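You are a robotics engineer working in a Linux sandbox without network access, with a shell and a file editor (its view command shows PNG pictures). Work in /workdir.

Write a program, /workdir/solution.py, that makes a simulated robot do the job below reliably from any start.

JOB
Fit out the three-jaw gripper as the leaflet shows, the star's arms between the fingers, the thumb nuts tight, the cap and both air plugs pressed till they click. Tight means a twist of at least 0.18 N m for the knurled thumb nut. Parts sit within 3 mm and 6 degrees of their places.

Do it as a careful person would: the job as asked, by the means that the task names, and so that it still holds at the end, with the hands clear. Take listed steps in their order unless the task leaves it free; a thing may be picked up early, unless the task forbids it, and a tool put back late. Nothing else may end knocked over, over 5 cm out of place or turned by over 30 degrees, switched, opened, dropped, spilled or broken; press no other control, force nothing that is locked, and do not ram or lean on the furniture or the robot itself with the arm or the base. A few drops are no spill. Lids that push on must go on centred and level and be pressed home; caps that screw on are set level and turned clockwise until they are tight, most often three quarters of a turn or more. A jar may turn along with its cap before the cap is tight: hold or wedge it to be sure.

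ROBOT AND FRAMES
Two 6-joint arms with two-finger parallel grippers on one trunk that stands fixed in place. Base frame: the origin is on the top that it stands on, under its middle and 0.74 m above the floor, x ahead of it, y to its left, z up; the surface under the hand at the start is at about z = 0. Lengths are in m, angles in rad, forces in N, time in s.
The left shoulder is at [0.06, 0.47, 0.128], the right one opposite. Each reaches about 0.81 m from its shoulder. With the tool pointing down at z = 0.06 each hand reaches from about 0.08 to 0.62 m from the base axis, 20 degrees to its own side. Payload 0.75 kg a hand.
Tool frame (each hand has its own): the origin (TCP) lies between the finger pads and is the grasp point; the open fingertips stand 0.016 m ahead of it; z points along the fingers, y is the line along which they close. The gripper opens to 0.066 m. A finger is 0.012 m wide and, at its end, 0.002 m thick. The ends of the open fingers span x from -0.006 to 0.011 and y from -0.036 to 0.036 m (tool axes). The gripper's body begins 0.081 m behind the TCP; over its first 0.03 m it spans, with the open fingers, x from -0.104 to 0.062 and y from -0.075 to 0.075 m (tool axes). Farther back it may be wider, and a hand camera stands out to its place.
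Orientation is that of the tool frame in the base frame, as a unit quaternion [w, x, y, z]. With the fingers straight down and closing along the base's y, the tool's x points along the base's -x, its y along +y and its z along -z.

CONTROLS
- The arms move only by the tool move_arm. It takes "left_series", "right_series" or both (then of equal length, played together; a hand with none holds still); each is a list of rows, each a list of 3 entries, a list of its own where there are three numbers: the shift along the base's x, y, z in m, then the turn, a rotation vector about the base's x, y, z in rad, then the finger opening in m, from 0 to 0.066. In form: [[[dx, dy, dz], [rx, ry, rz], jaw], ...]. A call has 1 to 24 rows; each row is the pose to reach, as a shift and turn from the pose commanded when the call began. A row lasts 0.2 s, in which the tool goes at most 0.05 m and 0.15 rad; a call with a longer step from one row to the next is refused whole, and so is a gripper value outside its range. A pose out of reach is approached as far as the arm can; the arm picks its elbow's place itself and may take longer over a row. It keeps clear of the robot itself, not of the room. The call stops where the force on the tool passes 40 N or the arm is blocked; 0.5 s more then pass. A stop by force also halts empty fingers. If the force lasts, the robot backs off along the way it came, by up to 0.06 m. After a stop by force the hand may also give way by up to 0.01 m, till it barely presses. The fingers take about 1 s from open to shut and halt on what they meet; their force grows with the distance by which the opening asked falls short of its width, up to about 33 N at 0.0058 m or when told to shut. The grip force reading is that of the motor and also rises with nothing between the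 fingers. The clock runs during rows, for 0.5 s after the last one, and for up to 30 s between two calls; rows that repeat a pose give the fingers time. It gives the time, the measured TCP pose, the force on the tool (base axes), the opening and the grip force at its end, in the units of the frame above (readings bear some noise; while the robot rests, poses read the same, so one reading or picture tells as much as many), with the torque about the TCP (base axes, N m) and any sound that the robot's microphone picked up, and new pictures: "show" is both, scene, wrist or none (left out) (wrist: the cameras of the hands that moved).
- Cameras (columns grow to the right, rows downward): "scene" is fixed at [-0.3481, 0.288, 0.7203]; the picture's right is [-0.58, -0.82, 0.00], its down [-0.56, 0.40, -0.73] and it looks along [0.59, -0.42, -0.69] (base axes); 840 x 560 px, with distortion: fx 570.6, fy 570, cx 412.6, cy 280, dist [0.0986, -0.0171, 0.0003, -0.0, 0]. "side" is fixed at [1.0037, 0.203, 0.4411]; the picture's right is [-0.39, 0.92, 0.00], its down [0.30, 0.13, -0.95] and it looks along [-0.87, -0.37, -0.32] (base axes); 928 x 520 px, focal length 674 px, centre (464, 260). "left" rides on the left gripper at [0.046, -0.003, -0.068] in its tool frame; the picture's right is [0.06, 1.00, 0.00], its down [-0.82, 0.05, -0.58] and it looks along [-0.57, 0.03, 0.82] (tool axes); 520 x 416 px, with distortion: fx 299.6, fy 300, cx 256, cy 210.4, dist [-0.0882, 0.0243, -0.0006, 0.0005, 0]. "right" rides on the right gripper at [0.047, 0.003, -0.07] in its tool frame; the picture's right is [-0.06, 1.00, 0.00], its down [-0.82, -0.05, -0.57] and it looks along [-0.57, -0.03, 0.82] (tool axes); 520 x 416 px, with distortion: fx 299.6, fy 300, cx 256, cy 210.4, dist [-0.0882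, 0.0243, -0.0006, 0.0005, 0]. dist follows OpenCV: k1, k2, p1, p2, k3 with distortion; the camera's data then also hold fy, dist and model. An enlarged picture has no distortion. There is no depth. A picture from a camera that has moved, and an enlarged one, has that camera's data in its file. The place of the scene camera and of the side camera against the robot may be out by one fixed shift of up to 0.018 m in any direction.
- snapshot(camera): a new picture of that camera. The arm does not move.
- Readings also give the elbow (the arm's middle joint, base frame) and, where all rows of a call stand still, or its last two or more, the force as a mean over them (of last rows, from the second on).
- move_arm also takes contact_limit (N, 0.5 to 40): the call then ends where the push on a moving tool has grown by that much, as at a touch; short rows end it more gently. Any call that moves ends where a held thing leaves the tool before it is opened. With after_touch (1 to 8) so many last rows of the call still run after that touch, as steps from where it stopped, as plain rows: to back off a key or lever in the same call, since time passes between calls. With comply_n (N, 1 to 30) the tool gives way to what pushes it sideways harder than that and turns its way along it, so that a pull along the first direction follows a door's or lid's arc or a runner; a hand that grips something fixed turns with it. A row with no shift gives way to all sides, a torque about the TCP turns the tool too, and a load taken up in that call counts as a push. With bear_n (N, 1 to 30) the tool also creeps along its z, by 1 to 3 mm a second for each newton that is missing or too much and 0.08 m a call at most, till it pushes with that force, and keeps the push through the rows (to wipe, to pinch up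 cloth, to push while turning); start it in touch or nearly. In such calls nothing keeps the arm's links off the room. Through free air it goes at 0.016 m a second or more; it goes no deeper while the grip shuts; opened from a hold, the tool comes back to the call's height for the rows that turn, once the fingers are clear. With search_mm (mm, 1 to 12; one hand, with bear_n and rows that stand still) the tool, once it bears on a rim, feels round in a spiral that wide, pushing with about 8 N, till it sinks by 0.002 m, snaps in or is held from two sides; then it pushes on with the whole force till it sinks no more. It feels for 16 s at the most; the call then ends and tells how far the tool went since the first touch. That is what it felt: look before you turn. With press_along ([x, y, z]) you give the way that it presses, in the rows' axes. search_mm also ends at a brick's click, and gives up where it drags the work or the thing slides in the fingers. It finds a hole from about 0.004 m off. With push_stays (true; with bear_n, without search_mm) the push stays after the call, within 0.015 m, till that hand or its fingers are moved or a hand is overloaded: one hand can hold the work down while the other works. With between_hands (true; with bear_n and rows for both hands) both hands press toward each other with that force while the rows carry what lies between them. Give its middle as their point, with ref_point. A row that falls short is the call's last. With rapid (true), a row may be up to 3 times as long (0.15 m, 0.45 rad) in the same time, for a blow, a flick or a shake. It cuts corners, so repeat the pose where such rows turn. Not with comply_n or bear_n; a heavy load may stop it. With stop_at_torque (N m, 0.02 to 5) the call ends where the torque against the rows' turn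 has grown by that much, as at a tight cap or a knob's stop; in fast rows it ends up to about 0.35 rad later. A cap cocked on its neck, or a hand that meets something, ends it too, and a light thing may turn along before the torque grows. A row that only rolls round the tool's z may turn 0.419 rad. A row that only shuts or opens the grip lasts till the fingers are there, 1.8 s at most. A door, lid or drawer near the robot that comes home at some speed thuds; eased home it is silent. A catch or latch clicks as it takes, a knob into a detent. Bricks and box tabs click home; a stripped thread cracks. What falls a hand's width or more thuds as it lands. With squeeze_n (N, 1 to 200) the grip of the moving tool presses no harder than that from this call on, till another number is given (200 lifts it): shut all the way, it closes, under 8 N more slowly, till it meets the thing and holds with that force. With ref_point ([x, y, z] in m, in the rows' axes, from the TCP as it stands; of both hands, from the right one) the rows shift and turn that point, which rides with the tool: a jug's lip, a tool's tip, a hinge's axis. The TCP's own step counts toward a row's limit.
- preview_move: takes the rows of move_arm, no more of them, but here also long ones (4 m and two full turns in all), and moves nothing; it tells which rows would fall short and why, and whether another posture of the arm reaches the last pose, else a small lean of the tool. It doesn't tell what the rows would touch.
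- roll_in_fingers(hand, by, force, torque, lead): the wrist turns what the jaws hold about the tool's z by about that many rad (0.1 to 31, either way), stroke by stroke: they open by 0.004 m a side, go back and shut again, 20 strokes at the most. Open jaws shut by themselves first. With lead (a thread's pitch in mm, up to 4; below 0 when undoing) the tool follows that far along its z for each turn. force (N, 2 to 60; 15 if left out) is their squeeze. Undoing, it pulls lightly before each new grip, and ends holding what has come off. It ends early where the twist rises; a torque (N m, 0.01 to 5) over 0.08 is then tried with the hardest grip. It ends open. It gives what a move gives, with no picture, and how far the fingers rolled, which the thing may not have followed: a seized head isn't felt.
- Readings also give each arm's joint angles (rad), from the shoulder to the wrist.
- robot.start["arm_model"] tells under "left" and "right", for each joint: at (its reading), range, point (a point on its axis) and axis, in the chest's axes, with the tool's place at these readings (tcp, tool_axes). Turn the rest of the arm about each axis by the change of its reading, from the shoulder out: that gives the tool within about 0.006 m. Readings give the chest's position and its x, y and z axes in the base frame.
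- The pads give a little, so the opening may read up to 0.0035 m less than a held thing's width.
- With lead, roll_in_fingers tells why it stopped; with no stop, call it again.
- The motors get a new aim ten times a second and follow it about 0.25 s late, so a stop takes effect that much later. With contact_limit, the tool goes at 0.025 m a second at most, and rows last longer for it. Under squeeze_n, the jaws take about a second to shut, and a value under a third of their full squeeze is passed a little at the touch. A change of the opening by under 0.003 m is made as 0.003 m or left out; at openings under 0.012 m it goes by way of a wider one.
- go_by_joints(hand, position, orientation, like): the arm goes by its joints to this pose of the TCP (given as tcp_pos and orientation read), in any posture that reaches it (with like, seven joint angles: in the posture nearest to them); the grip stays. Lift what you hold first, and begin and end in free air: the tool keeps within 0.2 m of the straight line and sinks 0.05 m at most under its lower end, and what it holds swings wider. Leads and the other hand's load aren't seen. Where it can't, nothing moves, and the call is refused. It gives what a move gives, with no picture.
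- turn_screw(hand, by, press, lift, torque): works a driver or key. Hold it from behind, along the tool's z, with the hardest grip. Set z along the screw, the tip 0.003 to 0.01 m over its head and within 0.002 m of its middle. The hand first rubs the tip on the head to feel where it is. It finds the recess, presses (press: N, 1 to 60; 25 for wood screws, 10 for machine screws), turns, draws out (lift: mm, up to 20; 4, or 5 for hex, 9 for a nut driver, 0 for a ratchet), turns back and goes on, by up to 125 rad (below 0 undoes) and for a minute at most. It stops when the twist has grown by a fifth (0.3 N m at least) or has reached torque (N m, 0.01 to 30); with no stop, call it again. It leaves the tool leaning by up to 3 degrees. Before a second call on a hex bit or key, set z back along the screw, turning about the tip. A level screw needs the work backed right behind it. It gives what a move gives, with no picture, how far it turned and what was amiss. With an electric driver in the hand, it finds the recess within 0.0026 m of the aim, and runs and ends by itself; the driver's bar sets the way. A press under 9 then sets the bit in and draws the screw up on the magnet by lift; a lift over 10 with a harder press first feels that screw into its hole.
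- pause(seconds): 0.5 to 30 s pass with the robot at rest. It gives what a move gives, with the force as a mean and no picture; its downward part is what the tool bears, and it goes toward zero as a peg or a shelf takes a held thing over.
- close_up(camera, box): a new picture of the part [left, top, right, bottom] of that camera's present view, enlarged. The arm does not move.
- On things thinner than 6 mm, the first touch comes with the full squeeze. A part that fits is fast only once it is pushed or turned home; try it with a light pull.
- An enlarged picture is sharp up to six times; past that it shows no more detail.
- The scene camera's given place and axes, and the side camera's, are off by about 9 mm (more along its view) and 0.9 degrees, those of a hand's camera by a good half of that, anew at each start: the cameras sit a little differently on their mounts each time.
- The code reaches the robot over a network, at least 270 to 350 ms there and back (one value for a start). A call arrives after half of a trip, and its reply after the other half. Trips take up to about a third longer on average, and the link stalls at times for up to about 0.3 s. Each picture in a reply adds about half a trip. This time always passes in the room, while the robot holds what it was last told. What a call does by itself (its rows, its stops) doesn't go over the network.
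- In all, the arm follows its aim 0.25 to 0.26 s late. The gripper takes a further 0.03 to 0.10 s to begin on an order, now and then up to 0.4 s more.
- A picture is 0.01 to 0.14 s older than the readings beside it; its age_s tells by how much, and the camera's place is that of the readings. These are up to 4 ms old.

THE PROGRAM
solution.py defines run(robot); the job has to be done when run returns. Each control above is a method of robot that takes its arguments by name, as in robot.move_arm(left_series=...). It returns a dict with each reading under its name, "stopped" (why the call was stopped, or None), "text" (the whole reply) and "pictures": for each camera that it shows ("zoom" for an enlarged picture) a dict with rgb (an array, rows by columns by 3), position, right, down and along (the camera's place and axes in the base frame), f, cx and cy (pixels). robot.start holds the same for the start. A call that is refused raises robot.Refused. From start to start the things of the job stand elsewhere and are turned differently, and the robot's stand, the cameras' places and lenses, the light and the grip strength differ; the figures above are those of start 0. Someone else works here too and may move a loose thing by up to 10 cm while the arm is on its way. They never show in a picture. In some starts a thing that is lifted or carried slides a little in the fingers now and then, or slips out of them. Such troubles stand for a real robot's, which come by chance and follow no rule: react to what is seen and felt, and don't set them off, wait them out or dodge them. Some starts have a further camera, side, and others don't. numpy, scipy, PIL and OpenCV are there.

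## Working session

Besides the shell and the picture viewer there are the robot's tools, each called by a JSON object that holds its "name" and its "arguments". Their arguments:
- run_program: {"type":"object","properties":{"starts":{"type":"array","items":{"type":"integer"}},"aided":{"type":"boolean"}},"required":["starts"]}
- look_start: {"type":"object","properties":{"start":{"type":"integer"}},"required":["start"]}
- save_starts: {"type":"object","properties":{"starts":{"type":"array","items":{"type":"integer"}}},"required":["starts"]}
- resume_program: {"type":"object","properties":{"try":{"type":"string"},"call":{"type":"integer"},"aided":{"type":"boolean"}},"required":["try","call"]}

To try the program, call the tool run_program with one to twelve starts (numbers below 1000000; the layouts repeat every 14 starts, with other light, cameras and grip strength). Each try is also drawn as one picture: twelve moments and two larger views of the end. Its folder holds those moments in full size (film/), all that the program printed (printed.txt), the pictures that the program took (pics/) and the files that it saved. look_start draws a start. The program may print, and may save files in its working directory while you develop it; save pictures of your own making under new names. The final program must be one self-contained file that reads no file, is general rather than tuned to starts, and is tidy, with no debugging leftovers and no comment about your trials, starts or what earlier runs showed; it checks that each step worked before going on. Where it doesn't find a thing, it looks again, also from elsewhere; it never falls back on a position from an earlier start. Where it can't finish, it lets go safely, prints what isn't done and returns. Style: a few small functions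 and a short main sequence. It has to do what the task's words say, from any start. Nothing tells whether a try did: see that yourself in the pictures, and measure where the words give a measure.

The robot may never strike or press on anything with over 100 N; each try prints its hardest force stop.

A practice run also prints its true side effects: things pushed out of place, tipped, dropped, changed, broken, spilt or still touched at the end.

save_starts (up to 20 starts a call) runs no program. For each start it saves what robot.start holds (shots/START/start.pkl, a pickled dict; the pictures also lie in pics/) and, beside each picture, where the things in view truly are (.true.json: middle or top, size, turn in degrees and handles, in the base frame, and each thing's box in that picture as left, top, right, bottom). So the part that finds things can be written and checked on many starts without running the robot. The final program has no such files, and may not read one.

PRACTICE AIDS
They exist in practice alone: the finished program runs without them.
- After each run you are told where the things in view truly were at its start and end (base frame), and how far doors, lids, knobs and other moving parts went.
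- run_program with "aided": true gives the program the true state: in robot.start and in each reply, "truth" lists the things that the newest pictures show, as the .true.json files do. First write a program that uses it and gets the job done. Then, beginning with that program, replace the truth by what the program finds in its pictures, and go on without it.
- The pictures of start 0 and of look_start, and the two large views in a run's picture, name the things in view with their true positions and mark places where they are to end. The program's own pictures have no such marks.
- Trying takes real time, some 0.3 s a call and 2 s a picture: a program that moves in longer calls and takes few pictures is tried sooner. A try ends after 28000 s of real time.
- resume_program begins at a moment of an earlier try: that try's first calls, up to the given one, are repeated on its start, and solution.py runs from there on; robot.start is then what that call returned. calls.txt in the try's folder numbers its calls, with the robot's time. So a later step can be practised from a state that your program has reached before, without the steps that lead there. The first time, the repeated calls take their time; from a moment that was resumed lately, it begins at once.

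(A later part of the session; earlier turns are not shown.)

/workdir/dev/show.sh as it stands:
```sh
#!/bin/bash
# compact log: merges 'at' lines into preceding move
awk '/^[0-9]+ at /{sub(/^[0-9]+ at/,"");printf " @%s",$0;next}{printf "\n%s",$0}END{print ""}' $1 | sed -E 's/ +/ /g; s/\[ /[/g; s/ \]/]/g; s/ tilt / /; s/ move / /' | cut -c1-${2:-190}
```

```bash
cd /workdir; cat dev/e40.py; cat dev/src/60_plan.py
```

```text
STEPS[:]=STEPS[2:6]
def lay(b,thing,T):
    part=thing.part; T=np.array([t@w for t in T for w in part.twins[::24]])
    for _ in range(6):
        way=plan(b,[thing],T); final=bool(way)
        for places in ([] if way else stations(b,part,T)):
            way=places and plan(b,[thing],places)
            if way: break
        if not way: return out('PRINT LAY no way')
        ok=pick(b,*way[:-1])
        if ok: set_down(b,way[-1])
        thing=b.loose[-1]
        if ok and final: return out('PRINT LAID',part.name,_ps(thing.pose))
_do0=do_step; _first=[True]
def do_step(b,p,g):
    if _first[0]:
        _first[0]=False; survey(b,FINGER); rng=np.random.default_rng(START)
        for k,t in enumerate(b.loose_ones(FINGER)[:3]+b.loose_ones(CAP)):
            at=t.middle*(1,1,0)
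            if k<2:
                rest=[(90,0),(-90,0)][rng.integers(2)]; want=heading((b.arms[1].shoulder if k==0 else np.zeros(3))-at)
                Ts=[pose(at)@FINGER.lying(rest,want+d-heading(FINGER.lying(rest,0)[:,2])) for d in (-10,0,10)]
            elif t.part is FINGER: Ts=[pose(at)@FINGER.lying([(0,155),(0,-90)][START%2],y) for y in range(0,360,30)]
            else: Ts=[T@w for T in free_places(b,CAP,(0,180)) for w in CAP.twins]
            try: lay(b,t,Ts)
            except Failed as e: out('PRINT LAYFAIL',e); free_hand(b)
        b.loose=[]; out('PRINT RECOVER')
    try: _do0(b,p,g)
    except Failed as e:
        out('PRINT GAVEUP',e)
        with suppress(Failed): free_hand(b)
        b.fitted.append(Thing(p,pose((0,0,10))))
def print(*a,**k):
    if 'file' in k: return _print(*a,**k)
    out('PRINT',*a)
# ---------------------------------------------------------------- planning

def obstacles(bench, skip=None):
    """Points that the hand must not meet, points that it had better keep away from, and vain poses."""
    covered = bench.ground > 0
    hard = [apply(T, cloud(model)) for model, T in bench.fixtures()]
    soft = [apply(thing.pose, thing.part.points) for thing in bench.loose if thing is not skip]
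    ground = np.c_[CELLS[covered][:, :2], bench.ground[covered]]
    return np.concatenate(hard), np.concatenate([ground, *soft]), bench.vain


def room(solids, tool, points):
    """How far the solids of a hand stay from these points, up to 30 mm."""
    local = apply(inv(tool), points)
    local = local[(abs(local) < (135, 105, 230)).all(1) & (local[:, 2] < 46)]
    return min(solid.outside(local).max(1).min(initial=30) for solid in solids)


def effort(arm, tool, width, hard, soft, vain):
    """What speaks against holding something that wide at a pose: infinite where it cannot be done."""
    tilt, solids = 180 - lean(tool), fingers(width + 10) + HAND
    if tilt > 52 or any(norm(T[:3, 3] - tool[:3, 3]) < 12 and angle(T, tool) < 25 for T in vain):
        return np.inf
    corners = apply(tool, np.concatenate([solid.corners for solid in solids]))
    clear = room(solids, tool, hard) if corners[:, 2].min() > .5 else 0
    joints = arm.solve(tool) if clear > 1 else None
    if joints is None or arm.solve(raised(tool, 70)) is None:
        return np.inf
    crowded = min(clear, room(solids, tool, soft))
    leaflet = max(0, (NEAR[0] + 30 - corners[:, 2] / 2 - corners[:, 0]).max())
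    reach = norm(apply(tool, (0, 0, -200)) - arm.shoulder)
    return ((tilt / 20) ** 2 + abs(joints[5]) * .7 + (reach / 540) ** 12 + (200 / reach) ** 6
            + 30 / (max(crowded, 0) + 2) + 3 * max(-crowded, 0) + leaflet / 8)


def choices(arm, places, grip, width):
    """The (pose, obstacles, thing) places at which a grip can be held, each after its effort, best first."""
    rated = [(effort(arm, T @ grip, width, *around), T, thing) for T, around, thing in places]
    return sorted((one for one in rated if one[0] < np.inf), key=lambda one: one[0])


def plan(bench, things, targets):
    """The best way to bring one of some like things to one of the targets, or None.

    Gives the arm, the grip, its width, the thing, the pose by which it is taken and the target.
    """
    part, ways = things[0].part, []
    sources = [(thing.pose @ twin, around, thing) for thing in things
               for around in [obstacles(bench, thing)] for twin in part.twins]
    around = obstacles(bench)
    for arm in bench.arms:
        for grip, width in part.grips:
            takes = choices(arm, sources, grip, width)
            puts = takes and choices(arm, [(T, around, None) for T in targets], grip, width)
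            ways.append((arm, grip, width, takes, puts))
    for _ in range(40):
        ways = [way for way in ways if way[3] and way[4]]
        if not ways:
            break
        arm, grip, width, takes, puts = min(ways, key=lambda way: way[3][0][0] + way[4][0][0])
        refused = next((some for some in (puts, takes) if not bench.use(arm).allows(some[0][1] @ grip)), None)
        if refused is None:
            return arm, grip, width, takes[0][2], takes[0][1], puts[0][1]
        del refused[0]
    return None


def free_places(bench, part, rest):
    """Poses in which a part can be put down on bare table, as near to both arms as may be."""
    bare = np.pad(bench.ground == 0, 1).astype(np.uint8)
    bare = 4 * cv2.distanceTransform(bare, cv2.DIST_L2, 3)[1:-1, 1:-1]
    spots, places = CELLS[bare > part.size / 2 + 18] * (1, 1, 0), []
    for thing in bench.loose:
        spots = spots[norm(spots - thing.middle, axis=1) > (part.size + thing.part.size) / 2 + 25]
    for _ in range(4):
        if not len(spots):
            break
        spot = spots[np.max([norm(spots - arm.shoulder, axis=1) for arm in bench.arms], 0).argmin()]
        places += [pose(spot) @ part.lying(rest, yaw) @ twin for yaw in range(0, 360, 20)
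                   for twin in part.twins[::6 if rest[1] % 180 else 24]]
        spots = spots[norm(spots - spot, axis=1) > 80]
    return places


def stations(bench, part, targets):
    """Yields sets of free places from which a part can be brought to a target, in more and more moves."""
    around, known = obstacles(bench), set()
    holds = [(arm, *grip) for arm in bench.arms for grip in part.grips]

    def serves(hold, poses):
        arm, grip, width = hold
        return any(effort(arm, T @ grip, width, *around) < np.inf for T in poses)

    while len(targets):
        new = {k for k, hold in enumerate(holds) if k not in known and serves(hold, targets)}
        known, targets = known | new, []
        for rest in part.rests:
            places = [T for T in free_places(bench, part, rest)
                      if any(serves(holds[k], T @ part.twins) for k in new)]
            targets += places
            yield places
```

```bash
cd /workdir; for s in 76 219 203 210; do echo "== $s"; grep -E "PRINT|STEP|force|FORCE|END" runs/039_start$s/out.txt | cut -c1-200 | head -60; done
```

```text
== 76
92 PRINT LAYFAIL the fingers met something beside the finger
171 PRINT LAID finger [ 106.9 -138.5   11.1] lean 90 yaw 39
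202 PRINT LAYFAIL the finger is no longer there
220 PRINT LAYFAIL the fingers met something beside the cap
226 PRINT RECOVER
226 STEP cap [  0.   0. 112.] wall 680 cpu 99
278 STEP finger [35. 60. 90.] wall 849 cpu 131
326 STEP finger [-69.   0.  90.] wall 948 cpu 137
408 STEP finger [ 35. -60.  90.] wall 1121 cpu 149
521 PRINT Trying again: the right arm cannot reach [188. -38.  75.].
529 PRINT Trying again: the right arm cannot reach [183. -40.  80.].
535 PRINT Trying again: the right arm cannot reach [188. -38.  75.].
541 PRINT Trying again: the right arm cannot reach [183. -40.  80.].
547 PRINT Trying again: the right arm cannot reach [183. -40.  80.].
553 PRINT Trying again: the right arm cannot reach [183. -40.  80.].
559 PRINT Trying again: the right arm cannot reach [183. -40.  80.].
565 PRINT Trying again: the right arm cannot reach [183. -40.  80.].
571 PRINT GAVEUP the finger could not be fitted
573 END wall 1510 cpu 206
== 219
60 PRINT LAYFAIL the finger is no longer there
85 PRINT LAID finger [ 160.7 -162.5   11.1] lean 90 yaw 48
127 PRINT LAID finger [141.  -83.9  37.8] lean 90 yaw -115
178 PRINT LAID cap [130.7  11.   13.9] lean 180 yaw -25
178 PRINT RECOVER
178 STEP cap [  0.   0. 112.] wall 579 cpu 87
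421 PRINT Trying again: the cap does not go in.
669 PRINT Trying again: the cap does not go in.
915 PRINT Trying again: the cap does not go in.
1170 PRINT Trying again: the cap does not go in.
1407 PRINT Trying again: the cap does not go in.
1641 PRINT Trying again: the cap does not go in.
1695 PRINT Trying again: the fingers met something beside the cap.
1778 STEP finger [35. 60. 90.] wall 3527 cpu 240
1794    . r 3 t2537 [  93.9 -145.2   63.1] [ 26.2 -22.4] F [ 0.5 -5.1 -1.8] tz0.11 w132 gap 27.6 stopped in row 3 (right hand): the force on the tool passed its limit  
1794 PRINT Trying again: the right arm stopped in row 3 (right hand): the force on the tool passed its limit at 49 N (the readings are from after the stop); the commanded pose is now the measured one.
1840 STEP finger [-69.   0.  90.] wall 3619 cpu 251
1927 STEP finger [ 35. -60.  90.] wall 3755 cpu 262
1959    . r 3 t2851 [  94.8 -143.9   62.5] [ 26.6 -21.5] F [-0.6 -6.7 -0.6] tz0.10 w133 gap 27.6 stopped in row 3 (right hand): the force on the tool passed its limit  
1959 PRINT Trying again: the right arm stopped in row 3 (right hand): the force on the tool passed its limit at 47 N (the readings are from after the stop); the commanded pose is now the measured one.
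2089 END wall 4142 cpu 330
== 203
156 PRINT LAID finger [  87.3 -189.3    9.1] lean 90 yaw -28
233 PRINT LAID finger [  89.8 -145.2   10.2] lean 90 yaw 33
492 PRINT LAID cap [126.8  13.4  13.5] lean 180 yaw 55
492 PRINT RECOVER
492 STEP cap [  0.   0. 112.] wall 1453 cpu 200
590 STEP finger [35. 60. 90.] wall 1782 cpu 254
645 STEP finger [-69.   0.  90.] wall 1889 cpu 259
694 STEP finger [ 35. -60.  90.] wall 2006 cpu 263
700 PRINT Trying again: the finger is no longer there.
720    . r 7 t1764 [  84.4 -150.8   86.2] [ 18.  -31.7] F [-0.5 -2.6  1.7] tz0.28 w141 gap 27.7 stopped in row 7 (right hand): the force on the tool passed its limit  
720 PRINT Trying again: the right arm stopped in row 7 (right hand): the force on the tool passed its limit at 45 N (the readings are from after the stop); the commanded pose is now the measured one.
731    . r 19 t1792 [  84.9 -142.2   88.1] [ 18.3 -30.9] F [-0.3 -3.1  0.3] tz0.01 w142 gap 27.7 stopped in row 19 (right hand): the force on the tool passed its limit 
731 PRINT Trying again: the right arm stopped in row 19 (right hand): the force on the tool passed its limit at 46 N (the readings are from after the stop); the commanded pose is now the measured one.
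744    . r 3 t1825 [  88.8 -142.2   67. ] [ 18.4 -29.6] F [-1.2 -7.8 -0.6] tz0.09 w144 gap 27.7 stopped in row 3 (right hand): the force on the tool passed its limit  
744 PRINT Trying again: the right arm stopped in row 3 (right hand): the force on the tool passed its limit at 48 N (the readings are from after the stop); the commanded pose is now the measured one.
825 END wall 2314 cpu 305
== 210
165 PRINT LAID finger [221.  -63.   12.4] lean 91 yaw 7
230 PRINT LAID finger [  80.6 -180.9   10.3] lean 90 yaw 8
416 PRINT LAID cap [ 50.2 127.1  13.9] lean 180 yaw -0
416 PRINT RECOVER
416 STEP cap [  0.   0. 112.] wall 1228 cpu 166
454 PRINT Trying again: the fingers met something beside the cap.
493 PRINT Trying again: the fingers met something beside the cap.
614 STEP finger [35. 60. 90.] wall 1891 cpu 273
704 STEP finger [-69.   0.  90.] wall 2103 cpu 297
766 STEP finger [ 35. -60.  90.] wall 2229 cpu 308
841 END wall 2372 cpu 320
```

```bash
cd /workdir; cat dev/src/70_work.py; cat dev/src/90_main.py
```

```text
# ---------------------------------------------------------------- handling

def sight(arm, part, guesses, span, doubt, bodies=(), axes=None):
    """A part's pose in the world from a close-up and rough poses, with its match in edges and colour."""
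    picture, view = arm.look(apply(guesses[0], part.middle), part.size + 2 * span), inv(arm.camera)
    axes, guesses = view if axes is None else view @ axes, [view @ T for T in guesses]
    tries = [(T, doubt, 1) for T in search(picture, part.model, guesses, grid(axes, span, 1), .8)]
    return likeliest(arm, picture, part, [(guesses[0], doubt, 1.4), *tries], 2.5, bodies, axes)


def inspect(arm):
    """Finds how the held part sits in the fingers."""
    part, held = arm.held
    if arm.gap < 5:
        raise Failed(f"the {part.name} slipped out")
    guesses = [arm.tool @ placed(PAD, 0, pitch) @ pose(-PAD) @ held for pitch in (0, -12, 12, -25, 25)]
    T, match, _ = sight(arm, part, guesses, 5, (2, 1, 2, 2, 5, 2), axes=arm.tool)
    if match > .25:
        arm.held = part, inv(arm.tool) @ T


def trim(bench, at):
    """Makes the world agree with the chuck as the hand sees it now near a point."""
    arm = bench.arm
    picture = arm.look(at, 110)
    others = bench.fixtures()[2:] + [(part.model, arm.tool @ T) for part, T in filter(None, [arm.held])]
    T, match = fit(picture, CHUCK, inv(arm.camera), (3, 3, 3, .3, .3, .3), 3, arm.covers(others))
    if match > .3:
        arm.base = inv(arm.camera @ T) @ arm.base


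def pick(bench, arm, grip, width, thing, T):
    """Takes a thing that was last seen at T."""
    part = thing.part
    bench.use(arm).jaw = width + 16
    arm.travel(T @ grip @ pose((0, 0, -55)))
    bench.loose.remove(thing)
    seen = recognise(bench, part, thing.middle, part.lowest(T), T)
    if seen is None:
        raise Failed(f"the {part.name} is no longer there")
    now = min((seen.pose @ twin for twin in part.twins), key=lambda now: angle(now, T))
    if angle(now, T) > 15 or norm(seen.middle - thing.middle) > 15:
        bench.loose.append(seen)
        return False
    tool = now @ grip
    bench.vain.append(tool)
    arm.close_in(tool)
    if arm.tool[2, 3] > tool[2, 3] + 3.5:
        raise Failed(f"the fingers met something beside the {part.name}")
    arm.ease()
    arm.grip(0)
    if not -4.5 < arm.gap - width < 3.5:
        raise Failed(f"the fingers did not close well on the {part.name}")
    bench.vain.clear()
    arm.held = part, inv(arm.tool) @ now
    arm.rise(40)
    inspect(arm)
    return True


def let_go(arm):
    """Opens the fingers a little and leaves upward."""
    arm.ease()
    arm.held = None
    arm.grip(min(arm.gap + 18, OPEN))
    arm.rise(45)


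def set_down(bench, target):
    """Puts the held part on the table."""
    arm = bench.arm
    part, tool = arm.held[0], target @ inv(arm.held[1])
    arm.travel(raised(tool, 25))
    inspect(arm)
    tool = target @ inv(arm.held[1])
    arm.move(raised(tool, 6), step=6)
    arm.settle(raised(tool, -2), 1.5)
    bench.loose.append(Thing(part, arm.tool @ arm.held[1]))
    let_go(arm)


def steer(arm, goal, sink, slack):
    """A step down that also draws the held part to within slack of the upright line through its goal."""
    T = arm.tool @ arm.held[1]
    miss = twist(goal, T)
    shift = .6 * miss[:2] * max(1 - slack / (norm(miss[:2]) + 1e-6), 0)
    arm.move(pose(T[:3, 3] + (*shift, -sink), .6 * miss[3:]) @ pose(-T[:3, 3]) @ arm.tool)


def lower(arm, goal):
    """Brings the held part down into its place. Tells whether it got there."""
    part, waits = arm.held[0], 0
    for _ in range(50):
        at = (arm.tool @ arm.held[1])[:3, 3]
        over, home = at[2] - part.entry, at[2] < goal[2, 3] + (5 if part.clicks else 2.5)
        if arm.clicked or arm.push > (8 if home else TOUCH):
            return arm.clicked or home
        if arm.gap < 5 or at[2] < goal[2, 3] - 7:       # it has slipped out or given way in the fingers
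            break
        wait = 0 < over < 5 and norm(at[:2] - goal[:2, 3]) > .6 and waits < 8
        waits += wait
        steer(arm, goal, .3 if wait else 5 if over > 10 else 2.5 if over > -3 else 3.5, .6 * (over < -3))
    return False


def insert(bench, goal):
    """Fits the held part to the chuck, and lets go of it."""
    arm, part = bench.arm, bench.arm.held[0]
    arm.travel(raised(goal, part.entry + 38 - goal[2, 3]) @ inv(arm.held[1]))
    arm.move(raised(goal, part.entry + 22 - goal[2, 3]) @ inv(arm.held[1]))
    for aside in (0, 0, 0, 1, -1) * 2:
        inspect(arm)
        trim(bench, (*goal[:2, 3], part.entry))
        if lower(arm, pose(arm.tool[:3, 0] * (aside, aside, 0)) @ goal):
            if part.clicks:
                arm.press(33)
            return let_go(arm)
        arm.ease()
        arm.rise(part.entry + 18 - (arm.tool @ arm.held[1])[2, 3])
    raise Failed(f"the {part.name} does not go in")


def seated(bench, part, goal, travel=0):
    """Looks whether a part sits at its goal, or up to travel mm lower. Sitting badly, it is loose."""
    guesses = [raised(goal, -drop) for drop in range(0, travel + 1, 3)]
    T, match, colour = sight(bench.arm, part, guesses, 4, (3, 3, 4, 3, 3, 5), bench.fixtures())
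    there = match > .42 or match > .2 and colour > .25
    bench.loose = [thing for thing in bench.loose if norm(thing.pose[:3, 3] - goal[:3, 3]) > 18]
    turned = lean(T) if len(part.twins) > 3 else min(angle(T @ twin, goal) for twin in part.twins)
    askew = match > .4 and (norm(T[:2, 3] - goal[:2, 3]) > 3.5 or T[2, 3] > goal[2, 3] + 3.5 or turned > 5)
    if there and askew and not bench.clicked:
        bench.loose.append(Thing(part, T))
        return False
    return there or bench.clicked


def overlook(bench):
    """Takes the hand to where its camera sees the whole chuck."""
    arm = bench.arm
    arm.jaw = OPEN
    arm.travel(placed((20, 0, 0), arm.outward((0, 0))) @ down((-10, 0, 215), 0))
    arm.reset()
    trim(bench, (0, 0, 90))


def free_hand(bench):
    """After a failure: puts down what the hand holds, and forgets what may have been disturbed."""
    arm = bench.arm
    if arm.held and arm.gap > 5 and not arm.clicked:
        part, held = arm.held
        for rest in part.rests:
            places = [(T, obstacles(bench), None) for T in free_places(bench, part, rest)]
            for _, target, _ in choices(arm, places, inv(held), round(arm.gap))[:1]:
                return set_down(bench, target)
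    arm.held = None
    if arm.tool[2, 3] < TRAVEL - 30:
        let_go(arm)


def bring(bench, part, goal):
    """One go at a step: fits a part, or moves it to where that can be done. Tells whether it is fitted."""
    if not bench.loose_ones(part):
        survey(bench, part)
    things = bench.loose_ones(part)
    if not things:
        raise Failed(f"no {part.name} was found")
    way = plan(bench, things, goal @ part.twins)
    if way:
        if not pick(bench, *way[:-1]):
            return False
        insert(bench, way[-1])
        if not seated(bench, part, goal):
            raise Failed(f"the {part.name} does not sit well")
        return True
    for places in stations(bench, part, goal @ part.twins):
        way = places and plan(bench, things, places)
        if way:
            if pick(bench, *way[:-1]):
                set_down(bench, way[-1])
            return False
    bench.loose = [thing for thing in bench.loose if thing not in things]
    bench.vain.clear()
    raise Failed(f"no hand can take the {part.name}")


# ---------------------------------------------------------------- the job

def do_step(bench, part, goal):
    """Fits one part, with several goes at it."""
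    travel, there, failure = THREAD * (part is NUT), False, None
    final = raised(goal, -travel)
    for arm in bench.arms:
        arm.clicked = False
    for _ in range(14):
        try:
            if failure:
                print(f"Trying again: {failure}.")
                free_hand(bench)
                overlook(bench)
                there, failure = seated(bench, part, goal, travel), None
            there = there or bring(bench, part, goal)
            if there and part.clicks and not bench.clicked:
                press_home(bench, part, goal)
            if there and travel:
                screw(bench, final)
                if not seated(bench, part, final):
                    raise Failed("the nut is not down on its finger")
            if there:
                return bench.fitted.append(Thing(part, final))
        except Failed as error:
            failure = error
    raise Failed(f"the {part.name} could not be fitted")


def run(robot):
    left, right = Arm(robot, "left"), Arm(robot, "right")
    bench, todo = None, list(STEPS)
    try:
        right.park()
        calibrate(left, None)
        left.park()
        calibrate(right, left)
        bench = Bench((left, right))
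        while todo:
            do_step(bench, *todo[0])
            del todo[0]
    except Failed as failure:
        print(f"Stopped: {failure}. Not fitted: {', '.join(part.name for part, _ in todo)}.")
    if bench:
        with suppress(Failed):
            free_hand(bench)
            bench.arm.park()
```

```bash
cd /workdir; dev/show.sh runs/039_start76/out.txt 220 | awk '$1>=495 && $1<=536'
```

```text
495 . r 24 t1146 [57.3 -266.6 226.8] [-1.3 -1.9] F [4.2 6.1 2.4] tz0.04 w-18 gap 39.4 
496 . r 10 t1149 [127.6 -361.6 225.1] [-0.9 -0.4] F [0.6 0.8 1.5] tz0.03 w2 gap 39.4 
498 ? left hand would fall short: row 11, 12 (row 11: the arm would meet the robot's body; short by 0.083 m and 0.035 rad; no clear posture reaches the last
498 PLAN finger cpu 1 None
499 . l 3 t1154 [133.6 376.9 226.7] [-0.5 0.3] F [-2.3 1.3 -2.4] tz0.02 w-0 gap 29.2 
501 PLAN finger cpu 2 ('right', 'tilt 0/0', 'from', '[-26.6 -160.9 38.] lean 90 yaw -69', 'to', '[138.5 -56.5 38.9] lean 90 yaw -160')
502 . r 24 t1161 [-33.8 -157.1 222.7] [-0.1 -0.3] F [-1.1 -6.4 -4.4] tz-0.03 w-56 gap 39.4 
503 . r 9 t1163 [-34.3 -154.8 92.4] [0. 0.2] F [0.7 0.1 4.1] tz0.01 w-56 gap 39.4 
504 RECOG finger [-37. -152. 15.] [-27.1 -162.7 38.9] lean 90 yaw -68 [0.15, 0.07, 0.08, 0.29, 0.11, 0.09, 0.7, 0.7, 0.7, 0.71, 0.71, 0.71, 0.7, 0.71] (array([-0.5, -1.8, 0.8]), array([-0. , -0. , 0.5]))
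505 . r 2 t1168 [-35.4 -155.7 61.6] [-0.2 0.1] F [0.1 0.7 4.1] tz0.03 w-57 gap 39.4 
506 . r 4 t1169 [-36.5 -155. 42.6] [-0.3 -0.1] F [1. 0.4 3.7] tz0.01 w-57 gap 39.4 
507 . r 1 t1170 [-35.7 -154.5 39.4] [0. 0.2] F [0.9 0.5 4.6] tz-0.04 w-57 gap 39.4 
508 . r 1 t1172 [-35.7 -155.5 37.1] [0.2 0.3] F [0.2 -1.5 2.7] tz-0.03 w-56 gap 21.8 
509 . r 7 t1174 [-36.8 -156.3 77.1] [-0. 0.1] F [-0.1 1.5 -7.6] tz0.07 w-57 gap 21.8 
510 inspect 0.62 [11.2 -0.1 -1.] [0. -0.2 0.7] [-0. 0.1 0.1]
511 . r 24 t1180 [60.8 -102.9 191.6] [-0.3 -1.4] F [-2.9 -8.3 -4.5] tz0.04 w-4 gap 21.8 
512 . r 23 t1186 [148.1 -54.1 60.3] [-0.2 -1.1] F [0.9 1.3 2.1] tz-0.01 w43 gap 21.8 
513 inspect 0.65 [11.2 -0.1 -0.9] [-0. -0. 0.1] [-0. 0. 0.]
514 . r 3 t1188 [149.6 -51.8 43.2] [-0.1 -0.3] F [0.7 1.4 2.3] tz0.06 w43 gap 21.8 
515 . r 2 t1189 [149.3 -52.7 38.4] [-0.1 -0.3] F [0.8 1.5 2.1] tz0.07 w43 gap 21.8 
516 . r 1 t1190 [148.9 -52.7 38.] [0. -0.3] F [0.9 3.3 12.8] tz-0.01 w43 gap 21.8 
517 . r 1 t1192 [148.8 -53.1 38.] [0.1 -0.4] F [-1.2 -1.6 -0.7] tz-0.03 w43 gap 21.8 
518 . r 1 t1193 [148.6 -53.8 37.9] [-0. -0.4] F [1.3 3.4 1.1] tz0.07 w43 gap 39.4 
519 . r 8 t1195 [149.4 -53. 82.] [0.1 -0.5] F [1.2 1.1 -4.4] tz-0.01 w43 gap 39.4 
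521 PLAN finger cpu 0 ('right', 'tilt 40/50', 'from', '[138.5 -56.6 38.9] lean 90 yaw -35', 'to', '[34.5 -59.8 90.] lean 0 yaw -60')
521 PRINT Trying again: the right arm cannot reach [188. -38. 75.].
522 . r 1 t1198 [149. -52.6 84.] [-0. -0.4] F [2.4 4.7 -2.7] tz0.05 w43 gap 57.5 
523 . r 8 t1200 [149.9 -52. 142.2] [0.9 1.1] F [0.6 0.4 -5.4] tz-0.01 w43 gap 57.5 
524 . r 19 t1205 [20. -10.6 209.8] [-0.1 -0.7] F [-0.1 -4.8 -0.3] tz0.05 w-0 gap 65.6 
525 . r 0 t1206 [20.3 -9.8 207.7] [-0. -1.] F [-0.7 0. 1.1] tz0.01 w-0 gap 65.6 
526 trim [0.68] [1. -1.2 -0.2] [0.3 0.1 0.1]
527 SIGHT finger 0.12 0 [-0.3 0.4 1.8] [2.2 -3.4 1.3]
529 PLAN finger cpu 0 ('right', 'tilt 40/50', 'from', '[138.5 -56.6 38.9] lean 90 yaw -35', 'to', '[34.5 -59.8 90.] lean 0 yaw -60')
529 PRINT Trying again: the right arm cannot reach [183. -40. 80.].
530 . r 3 t1209 [19.7 -10.5 209.3] [-0.1 -1.2] F [0.7 3.6 3.3] tz0.02 w-0 gap 65.6 
531 . r 0 t1210 [19.8 -10.2 206.5] [-0.2 -1.3] F [-1.6 -3.4 -0.3] tz-0.04 w-0 gap 65.6 
532 trim [0.66] [1.3 -1.2 -0.3] [0.1 -0. 0.]
533 SIGHT finger 0.16 0 [-0.7 0.6 1.4] [2.3 -2.7 1.4]
535 PLAN finger cpu 0 ('right', 'tilt 40/50', 'from', '[138.5 -56.6 38.9] lean 90 yaw -35', 'to', '[34.5 -59.8 90.] lean 0 yaw -60')
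535 PRINT Trying again: the right arm cannot reach [188. -38. 75.].
536 . r 3 t1214 [19.5 -9.6 205.6] [-0.2 -1.5] F [2. 5.7 3.1] tz0.01 w-0 gap 65.6 
```

```bash
cd /workdir; dev/show.sh runs/039_start219/out.txt 220 | awk '$1>=178 && $1<=290'
```

```text
178 . r 8 t487 [138.4 7. 54.2] [-39.3 18.3] F [0.1 -0.1 -4.5] tz-0.14 w-117 gap 34.7 
178 PRINT LAID cap [130.7 11. 13.9] lean 180 yaw -25
178 PRINT RECOVER
178 STEP cap [0. 0. 112.] wall 579 cpu 87
179 . r 24 t493 [111.6 -36.7 301.3] [-36.9 14.7] F [11.4 11.5 6.8] tz0.16 w-80 gap 65.7 
180 . r 24 t498 [22.2 -150.5 300.7] [-18.7 -0.8] F [5.1 7.6 5.4] tz0.09 w-43 gap 65.7 
181 . r 20 t504 [-38.7 -229.2 300.6] [-0.1 -1.1] F [1. 5.6 4.4] tz0.05 w-1 gap 65.7 
183 RECOG cap [128. 5. 18.] [131.7 14. 1.1] lean 0 yaw 10 [0.59, 0.59, 0.59, 0.59, 0.64, 0.67, 0.38, 0.72, 0.72, 0.45, 0.36, 0.4, 0.3] 
184 RECOG finger [59. -196. 18.] [52.8 -205.6 0.] lean 0 yaw -125 [0.71, 0.7, 0.24, 0.72, 0.72, 0.28, 0.33, 0.22, 0.33, 0.43, 0.42, 0.41] 
185 RECOG finger [-97. -24. 18.] None [0.02, 0.01, 0.02, 0.02, 0.03, 0.03, 0.03, 0.02, 0.03, 0.01, 0.03, 0.03] 
186 RECOG finger [-121. 95. 18.] None [0.01, 0.01, 0.34, 0.01, 0.0, 0.27, 0.19, 0.11, 0.22, 0.21, 0.14, 0.37] 
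187 RECOG finger [150. 83. 18.] None [0.01, 0.08, 0.09, 0.01, 0.07, 0.04, 0.03, 0.02, 0.02, 0.04, 0.03, 0.02] 
188 RECOG finger [-101. 154. 18.] None [0.14, 0.22, 0.14, 0.22, 0.21, 0.19, 0.15, 0.19, 0.1, 0.27, 0.25, 0.27] 
188 SCAN ['cap', 'finger']
189 . r 11 t529 [67.3 -281.2 301.6] [-0.5 -0.4] F [-3.3 -3. -5.4] tz0.00 w-1 gap 65.7 
191 RECOG finger [146. -92. 18.] [140.2 -83.9 38.9] lean 90 yaw 30 [0.03, 0.07, 0.03, 0.05, 0.06, 0.06, 0.67, 0.67, 0.51, 0.71, 0.71, 0.52] 
192 RECOG finger [137. -173. 18.] [157.4 -162.8 11.] lean 88 yaw 48 [0.15, 0.19, 0.16, 0.29, 0.2, 0.27, 0.63, 0.27, 0.26, 0.77, 0.27, 0.37] 
192 SCAN ['cap', 'finger', 'finger', 'finger']
193 . r 14 t540 [-19.3 -328.6 303.3] [-0.1 -0.3] F [2.7 3.8 4.6] tz0.02 w0 gap 65.7 
194 SCAN ['cap', 'finger', 'finger', 'finger']
195 . r 23 t546 [130.7 -358.7 225.5] [-1.3 -0.5] F [5.8 2.6 3.1] tz0.01 w-1 gap 65.7 
196 . l 22 t552 [-43.4 255.2 300.7] [-0.2 0.8] F [0.3 6. -3.3] tz-0.02 w3 gap 65.7 
197 SCAN ['cap', 'finger', 'finger', 'finger']
198 . l 12 t555 [63.9 301. 300.2] [-0.6 0.6] F [0. -1.4 1.7] tz-0.02 w3 gap 65.7 
199 SCAN ['cap', 'finger', 'finger', 'finger']
200 . l 15 t560 [-22.2 348.7 301.9] [-0.3 0.6] F [3.5 -3.5 3.3] tz-0.01 w3 gap 65.7 
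201 SCAN ['cap', 'finger', 'finger', 'finger']
203 PLAN cap cpu 3 ('left', 'tilt 10/10', 'from', '[131.7 14. 1.1] lean 0 yaw -170', 'to', '[0. 0. 112.4] lean 0 yaw -75')
204 . l 24 t571 [75.1 146.4 301.3] [-4.8 0.3] F [-5.3 8.1 -7.5] tz0.04 w40 gap 33.8 
205 . l 24 t576 [119.8 54.7 235.2] [-10.9 0.1] F [4.4 -10.7 4.] tz-0.07 w109 gap 33.8 
206 . l 10 t579 [140.5 17. 72.9] [-10.2 -1.4] F [0.9 -1.2 2.7] tz-0.03 w113 gap 33.8 
207 RECOG cap [133. 14. 8.] [132.7 14. 1.5] lean 0 yaw -170 [0.45, 0.45, 0.45, 0.38, 0.56, 0.57, 0.21, 0.57, 0.57, 0.22, 0.41, 0.16, 0.32, 0.45, 0.45] (array([0.9, -0. , 0.4]), array([0., 0., -0.]))
208 . l 2 t584 [135.2 14. 44.] [-9.8 -1.6] F [0.3 -1.4 2.9] tz-0.04 w113 gap 33.8 
209 . l 4 t586 [132. 15.2 25.] [-9.6 -1.5] F [2.1 -2.1 2.7] tz-0.03 w114 gap 33.8 
210 . l 1 t587 [131.4 14.9 21.5] [-9.5 -1.7] F [-0.6 1.7 3.3] tz-0.06 w114 gap 33.8 
211 . l 1 t588 [130.5 14.2 21.3] [-9.7 -1.9] F [-3. 6.5 1.6] tz0.03 w114 gap 16.4 
212 . l 7 t591 [130.1 14.5 52.3] [-10.1 -1.4] F [0.7 0.4 -5.3] tz0.06 w113 gap 16.4 
213 inspect 0.35 [5.5 -0.4 19.2] [0. -0.9 0.1] [0.2 -0.3 -0.]
214 . l 24 t597 [69.6 5.1 178.5] [-5.8 -2.2] F [5.9 -13.8 3.7] tz-0.06 w56 gap 16.4 
215 . l 18 t602 [1.9 -1.7 160.3] [2.2 -6.5] F [3.6 -11.8 1.2] tz-0.04 w-3 gap 16.4 
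216 . l 2 t603 [0.9 -2.9 164.] [2.8 -9.] F [2.1 -12.5 1.6] tz0.01 w-4 gap 16.4 
217 inspect 0.29 [5.8 -0.4 19.3] [0.3 -0.1 0.1] [1.1 4.3 -0.2]
218 trim [0.67] [-0.2 -0.6 -0.3] [-0. -0.1 -0.1]
219 . l 2 t606 [0.7 -1.6 159.2] [4. -11.6] F [3.5 -12.3 1.2] tz0.00 w-4 gap 16.4 @ [0.2 -0.1 26.7] [1.5 1. -0.1]
220 . l 1 t606 [0.4 -1.5 153.9] [5. -12.4] F [1.7 -12.2 1.4] tz-0.03 w-5 gap 16.4 @ [0.2 -0.3 21.3] [0.7 0. -0.1]
221 . l 1 t608 [-0.1 -1. 149.8] [4.9 -12.9] F [1.5 -12. 1.] tz-0.01 w-5 gap 16.4 @ [-0.3 0. 17.3] [0.1 0.1 -0.2]
222 . l 1 t609 [-0.1 -1.5 148.9] [5. -13.1] F [1.7 -9.5 1.1] tz-0.02 w-5 gap 16.4 @ [-0.3 -0.6 16.4] [-0.1 0.1 0.2]
223 . l 1 t610 [-0.1 -0.6 146.2] [5. -13.1] F [1.7 -11.4 1.8] tz0.01 w-5 gap 16.4 @ [-0.3 0.3 13.7] [-0.1 0.1 0.2]
224 . l 1 t611 [-0. -1.1 145.5] [4.9 -13.2] F [1.5 -9.3 1.6] tz-0.02 w-5 gap 16.4 @ [-0.2 -0.2 13.] [-0.2 0.2 0.2]
225 . l 1 t612 [-0. -0.9 145.] [4.9 -13.3] F [1.3 -9. 2.8] tz0.00 w-5 gap 16.4 @ [-0.2 -0. 12.5] [-0.2 0. -0.2]
226 . l 1 t613 [0.1 -1.3 144.7] [5.1 -13.6] F [1.3 -8. 5.4] tz-0.02 w-5 gap 16.4 @ [0. -0.6 12.1] [-0.5 -0.2 -0.2]
227 . l 1 t614 [0.2 -1.6 144.9] [5.2 -13.7] F [1.3 -8.2 5.7] tz0.00 w-5 gap 16.4 @ [0.1 -0.9 12.3] [-0.7 -0.1 0.2]
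228 . l 1 t615 [0.2 -1.4 144.9] [5.4 -13.6] F [0.4 -3.3 2.5] tz-0.04 w-5 gap 16.4 @ [0.2 -0.7 12.4] [-0.6 -0.4 0.1]
229 . l 1 t616 [-0.1 -0. 144.3] [5.2 -13.3] F [-0.2 1.5 0.3] tz0.02 w-5 gap 16.4 @ [-0.2 0.8 11.7] [-0.3 -0.2 0.2]
230 . l 1 t617 [-0.6 1.5 144.8] [4.8 -12.7] F [-1.8 7.1 -2.5] tz0.03 w-5 gap 16.4 @ [-0.8 2.6 12.2] [0.3 0.1 -0.4]
231 . l 1 t618 [-0.5 1.3 145.] [4.8 -12.9] F [-0.6 5.3 -0.8] tz0.00 w-5 gap 16.4 @ [-0.7 2.3 12.4] [0.1 0.2 0.]
232 . l 1 t619 [-0.3 0.4 146.5] [4.9 -13.] F [-1.1 7.7 -2.2] tz-0.01 w-5 gap 16.4 @ [-0.5 1.4 14.] [-0. 0.2 0.]
233 . l 1 t620 [1.3 -0.1 146.7] [5.2 -13.1] F [-1.1 8.7 -1.3] tz-0.02 w-5 gap 16.4 @ [1.2 0.8 14.2] [-0.1 -0.2 0.1]
234 . l 1 t621 [0.9 -0.9 146.6] [5.2 -13.1] F [-1.9 9.9 -0.6] tz-0.01 w-5 gap 16.4 @ [0.8 -0. 14.1] [-0.1 -0.2 0.1]
235 . l 1 t622 [0.9 -1.2 146.8] [5.3 -13.2] F [-1.4 8.6 -0.5] tz-0.04 w-5 gap 16.4 @ [0.8 -0.3 14.2] [-0.2 -0.3 0.1]
236 . l 1 t623 [0.6 -1.9 144.8] [5.1 -13.1] F [-0.9 9.9 -2.3] tz-0.03 w-5 gap 16.4 @ [0.4 -1. 12.3] [-0.1 -0.1 0.]
237 . l 1 t624 [0.5 -2.4 144.9] [5. -13.2] F [0.7 1.7 3.4] tz-0.02 w-5 gap 16.4 @ [0.3 -1.5 12.4] [-0.2 -0. 0.]
238 . l 1 t625 [0.6 -3.3 144.3] [5.1 -13.5] F [1.4 -5. 13.6] tz-0.02 w-5 gap 16.4 @ [0.5 -2.5 11.8] [-0.5 -0. 0.1]
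238 LOWER cap False
239 . l 1 t626 [0.4 -2.1 144.7] [5. -13.2] F [-0.5 5.7 -0.8] tz-0.02 w-5 gap 16.4 
240 . l 3 t628 [0.4 -3.4 161.4] [5. -12.8] F [0.1 0. -5.1] tz-0.03 w-5 gap 16.4 
241 inspect 0.37 [5.8 -0.4 19.3] [0. -0. -0.] [0.8 -0.2 -0.2]
242 trim [0.66] [-0. -0.2 0.7] [0. 0.1 0.]
243 . l 1 t630 [-0.3 -3.2 160.1] [5.2 -13.1] F [2.4 -11.2 1.8] tz0.02 w-5 gap 16.7 @ [-0.5 -2.2 27.6] [-0.4 0.6 -0.]
244 . l 1 t631 [-0.4 -2.1 155.9] [5.4 -13.] F [2.1 -11.9 1.9] tz0.04 w-5 gap 16.7 @ [-0.4 -1.1 23.5] [-0.3 0.4 -0.2]
245 . l 1 t632 [0.1 -1.6 153.3] [5.6 -13.] F [1.7 -9.6 1.5] tz0.01 w-5 gap 16.7 @ [0.1 -0.7 20.8] [-0.4 0.1 -0.2]
246 . l 1 t633 [0.1 -1. 150.8] [5.6 -12.9] F [2. -8.5 2.4] tz0.02 w-5 gap 16.7 @ [0.1 -0. 18.3] [-0.2 0.1 -0.2]
247 . l 1 t634 [-0.3 -0.6 148.4] [5.7 -12.9] F [1. -7. 1.7] tz-0.01 w-5 gap 16.7 @ [-0.3 0.4 15.9] [-0.3 0.1 -0.1]
248 . l 1 t635 [-0.4 -1.1 148.6] [6.1 -13.1] F [1.3 -6. 1.9] tz0.01 w-6 gap 16.7 @ [-0.2 -0.1 16.2] [-0.4 -0.4 -0.2]
249 . l 1 t636 [-0.3 -1.1 148.1] [6.3 -13.1] F [0.6 -1.9 1.5] tz-0.02 w-6 gap 16.7 @ [-0.1 -0.2 15.6] [-0.5 -0.5 0.3]
250 . l 1 t637 [-0.5 -0.8 148.] [6.2 -13.] F [0.3 -3.4 2.1] tz0.03 w-6 gap 16.7 @ [-0.3 0.2 15.5] [-0.4 -0.4 0.3]
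251 . l 1 t638 [-0.8 -0.8 147.4] [5.4 -13.] F [0.2 1.8 0.5] tz0.01 w-5 gap 16.7 @ [-0.9 0.1 14.9] [-0.4 0.3 -0.2]
252 . l 1 t639 [0.1 -0.7 147.3] [5.4 -13.] F [0.4 1.4 1.] tz-0.01 w-5 gap 16.7 @ [0. 0.2 14.8] [-0.4 0.3 -0.2]
253 . l 1 t640 [0.5 -0.4 146.2] [5.4 -13.] F [-1.4 7. -1.4] tz-0.03 w-5 gap 16.7 @ [0.4 0.6 13.7] [-0.3 0.4 0.1]
254 . l 1 t641 [0.7 -0.2 145.6] [6. -12.6] F [-0.9 10.2 -1.7] tz-0.02 w-6 gap 16.7 @ [0.9 0.9 13.1] [0.1 -0.2 0.2]
255 . l 1 t642 [0.7 -0.7 145.6] [6. -12.4] F [0.1 10. -1.7] tz-0.02 w-6 gap 16.7 @ [0.9 0.5 13.1] [0.2 -0.2 0.2]
256 . l 1 t643 [0.3 -1.3 145.6] [6. -12.6] F [0.2 0.4 2.4] tz0.06 w-6 gap 16.7 @ [0.5 -0.2 13.1] [0.1 -0.2 0.]
257 . l 1 t644 [0.2 -2.6 145.2] [5.9 -13.] F [1.2 -2.3 7.2] tz0.01 w-6 gap 16.7 @ [0.3 -1.6 12.7] [-0.3 -0.2 -0.]
258 . l 1 t646 [0.1 -3.2 145.] [5.9 -13.1] F [0.3 -0.6 8.3] tz-0.03 w-6 gap 16.7 @ [0.2 -2.3 12.5] [-0.5 -0.2 -0.2]
259 . l 1 t647 [-0. -3.1 145.] [5.9 -13.2] F [1.1 -4.6 7.] tz-0.05 w-6 gap 16.7 @ [0.1 -2.2 12.5] [-0.5 -0.2 -0.2]
260 . l 1 t648 [-0.3 -2.5 145.] [5.9 -13.] F [-0.6 -1.3 6.4] tz-0.01 w-6 gap 16.7 @ [-0.2 -1.5 12.5] [-0.3 -0.2 -0.2]
261 . l 1 t649 [-0.7 -1.6 145.] [5.8 -12.8] F [0.3 1.2 5.4] tz-0.05 w-6 gap 16.7 @ [-0.6 -0.5 12.5] [-0.1 -0. 0.2]
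262 . l 1 t650 [-0.6 -0.7 145.2] [5.9 -12.5] F [0.1 -1.3 8.6] tz-0.04 w-6 gap 16.7 @ [-0.5 0.5 12.7] [0.1 -0.1 0.3]
263 . l 1 t651 [-0.6 -0.7 145.1] [5.4 -13.] F [-0.5 -5.5 15.5] tz-0.01 w-5 gap 16.7 @ [-0.6 0.2 12.6] [-0.4 0.3 -0.4]
263 LOWER cap False
264 . l 1 t652 [-0.7 2. 145.2] [5.4 -11.8] F [-2.4 9.4 -2.2] tz0.00 w-5 gap 16.7 
265 . l 3 t653 [-0.5 0.2 158.9] [5.3 -11.9] F [-0.2 -0.1 -4.7] tz0.03 w-5 gap 16.7 
266 inspect 0.4 [5.8 -0.4 19.3] [-0. 0. 0.] [-0.8 0.1 0.2]
267 trim [0.68] [0.1 0. 1.1] [0. -0. 0.1]
268 . l 1 t656 [-1.1 -2.2 158.9] [5.1 -12.6] F [1.5 -11.4 1.4] tz0.02 w-5 gap 16.7 @ [-1.2 -1.1 26.4] [0.3 -0.1 0.]
269 . l 1 t657 [0.2 -1.7 155.1] [5.1 -12.8] F [1.3 -9.7 1.8] tz0.03 w-5 gap 16.7 @ [0.1 -0.6 22.6] [0.2 -0.1 -0.1]
270 . l 1 t658 [0.6 -1.5 151.6] [5. -13.] F [1.5 -9.4 2.3] tz0.06 w-5 gap 16.7 @ [0.5 -0.5 19.1] [-0.1 -0.1 -0.1]
271 . l 1 t659 [0.4 -0.3 148.1] [5. -12.9] F [1.5 -9.2 1.8] tz0.02 w-5 gap 16.7 @ [0.3 0.7 15.6] [0.1 -0. -0.1]
272 . l 1 t660 [0.4 -0.2 148.] [5. -12.9] F [1.2 -8.6 1.1] tz0.02 w-5 gap 16.7 @ [0.3 0.8 15.5] [0.1 -0. -0.1]
273 . l 1 t661 [0.7 -1.7 148.4] [5.1 -13.3] F [2.2 -9.1 1.5] tz-0.01 w-5 gap 16.7 @ [0.6 -0.8 15.9] [-0.4 -0. 0.3]
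274 . l 1 t662 [0.6 -1.4 147.] [5.2 -13.3] F [1.3 -9.1 2.4] tz0.00 w-5 gap 16.7 @ [0.5 -0.5 14.5] [-0.4 -0.2 0.3]
275 . l 1 t663 [0.5 -1. 146.9] [5.2 -13.2] F [0.1 -1.1 -1.] tz0.00 w-5 gap 16.7 @ [0.4 -0.1 14.4] [-0.2 -0.2 0.]
276 . l 1 t664 [-1.1 -0.8 146.7] [4.9 -13.2] F [1.2 -7.1 2.4] tz-0.01 w-5 gap 16.7 @ [-1.3 0.1 14.2] [-0.2 0.1 -0.]
277 . l 1 t665 [-1.1 -0.7 146.7] [4.9 -13.2] F [-0.2 -2.6 -0.1] tz-0.02 w-5 gap 16.7 @ [-1.3 0.2 14.2] [-0.2 0.1 -0.]
278 . l 1 t666 [-0.4 -0.7 146.6] [4.9 -13.2] F [-0.5 -0.5 -0.2] tz-0.02 w-5 gap 16.7 @ [-0.6 0.2 14.1] [-0.2 0.1 -0.]
279 . l 1 t667 [-0.2 -0.7 146.7] [4.9 -13.2] F [-0.3 -0.9 -0.4] tz0.01 w-5 gap 16.7 @ [-0.4 0.2 14.2] [-0.2 0.1 -0.]
280 . l 1 t668 [0.3 0.3 147.1] [5.1 -13.] F [-0.8 6.1 -2.] tz-0.01 w-5 gap 16.7 @ [0.2 1.3 14.6] [0. -0.1 0.]
281 . l 1 t669 [0.3 0.2 147.2] [5.1 -13.] F [-1.5 5.1 -1.9] tz0.00 w-5 gap 16.7 @ [0.2 1.2 14.7] [0. -0.1 0.]
282 . l 1 t670 [0.4 0. 147.3] [5.1 -12.9] F [-2. 5.9 -1.5] tz-0.01 w-5 gap 16.7 @ [0.3 1. 14.8] [0. -0.1 0.]
283 . l 1 t671 [0.4 -0.2 147.3] [5.1 -12.9] F [-1.2 9.3 -1.] tz-0.01 w-5 gap 16.7 @ [0.3 0.8 14.8] [0. -0.1 0.]
284 . l 1 t672 [0.8 -1.7 146.6] [5.1 -13.3] F [-0.6 4.7 1.5] tz0.01 w-5 gap 16.7 @ [0.7 -0.8 14.1] [-0.3 -0.2 -0.1]
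285 . l 1 t673 [0.9 -2.7 146.4] [5.1 -13.6] F [-0.1 -1.1 6.] tz-0.02 w-5 gap 16.7 @ [0.8 -1.9 13.9] [-0.6 -0.2 -0.1]
286 . l 1 t674 [0.9 -3.3 146.3] [5. -13.8] F [1.7 -5.7 12.5] tz0.03 w-5 gap 16.7 @ [0.7 -2.6 13.8] [-0.9 0. 0.]
286 LOWER cap False
287 . l 1 t675 [-0. -1.7 146.6] [4.8 -13.3] F [-1. 5.9 -2.] tz-0.02 w-5 gap 16.7 
288 . l 3 t677 [0.5 -3. 161.4] [4.8 -12.9] F [0.1 1. -4.2] tz-0.03 w-5 gap 16.7 
289 inspect 0.44 [5.5 -0.3 19.3] [-0.3 0.1 0.] [-1.3 -4.2 0.3]
290 trim [0.66] [-0.1 -0.1 -0.9] [-0. 0.1 -0.1]
```

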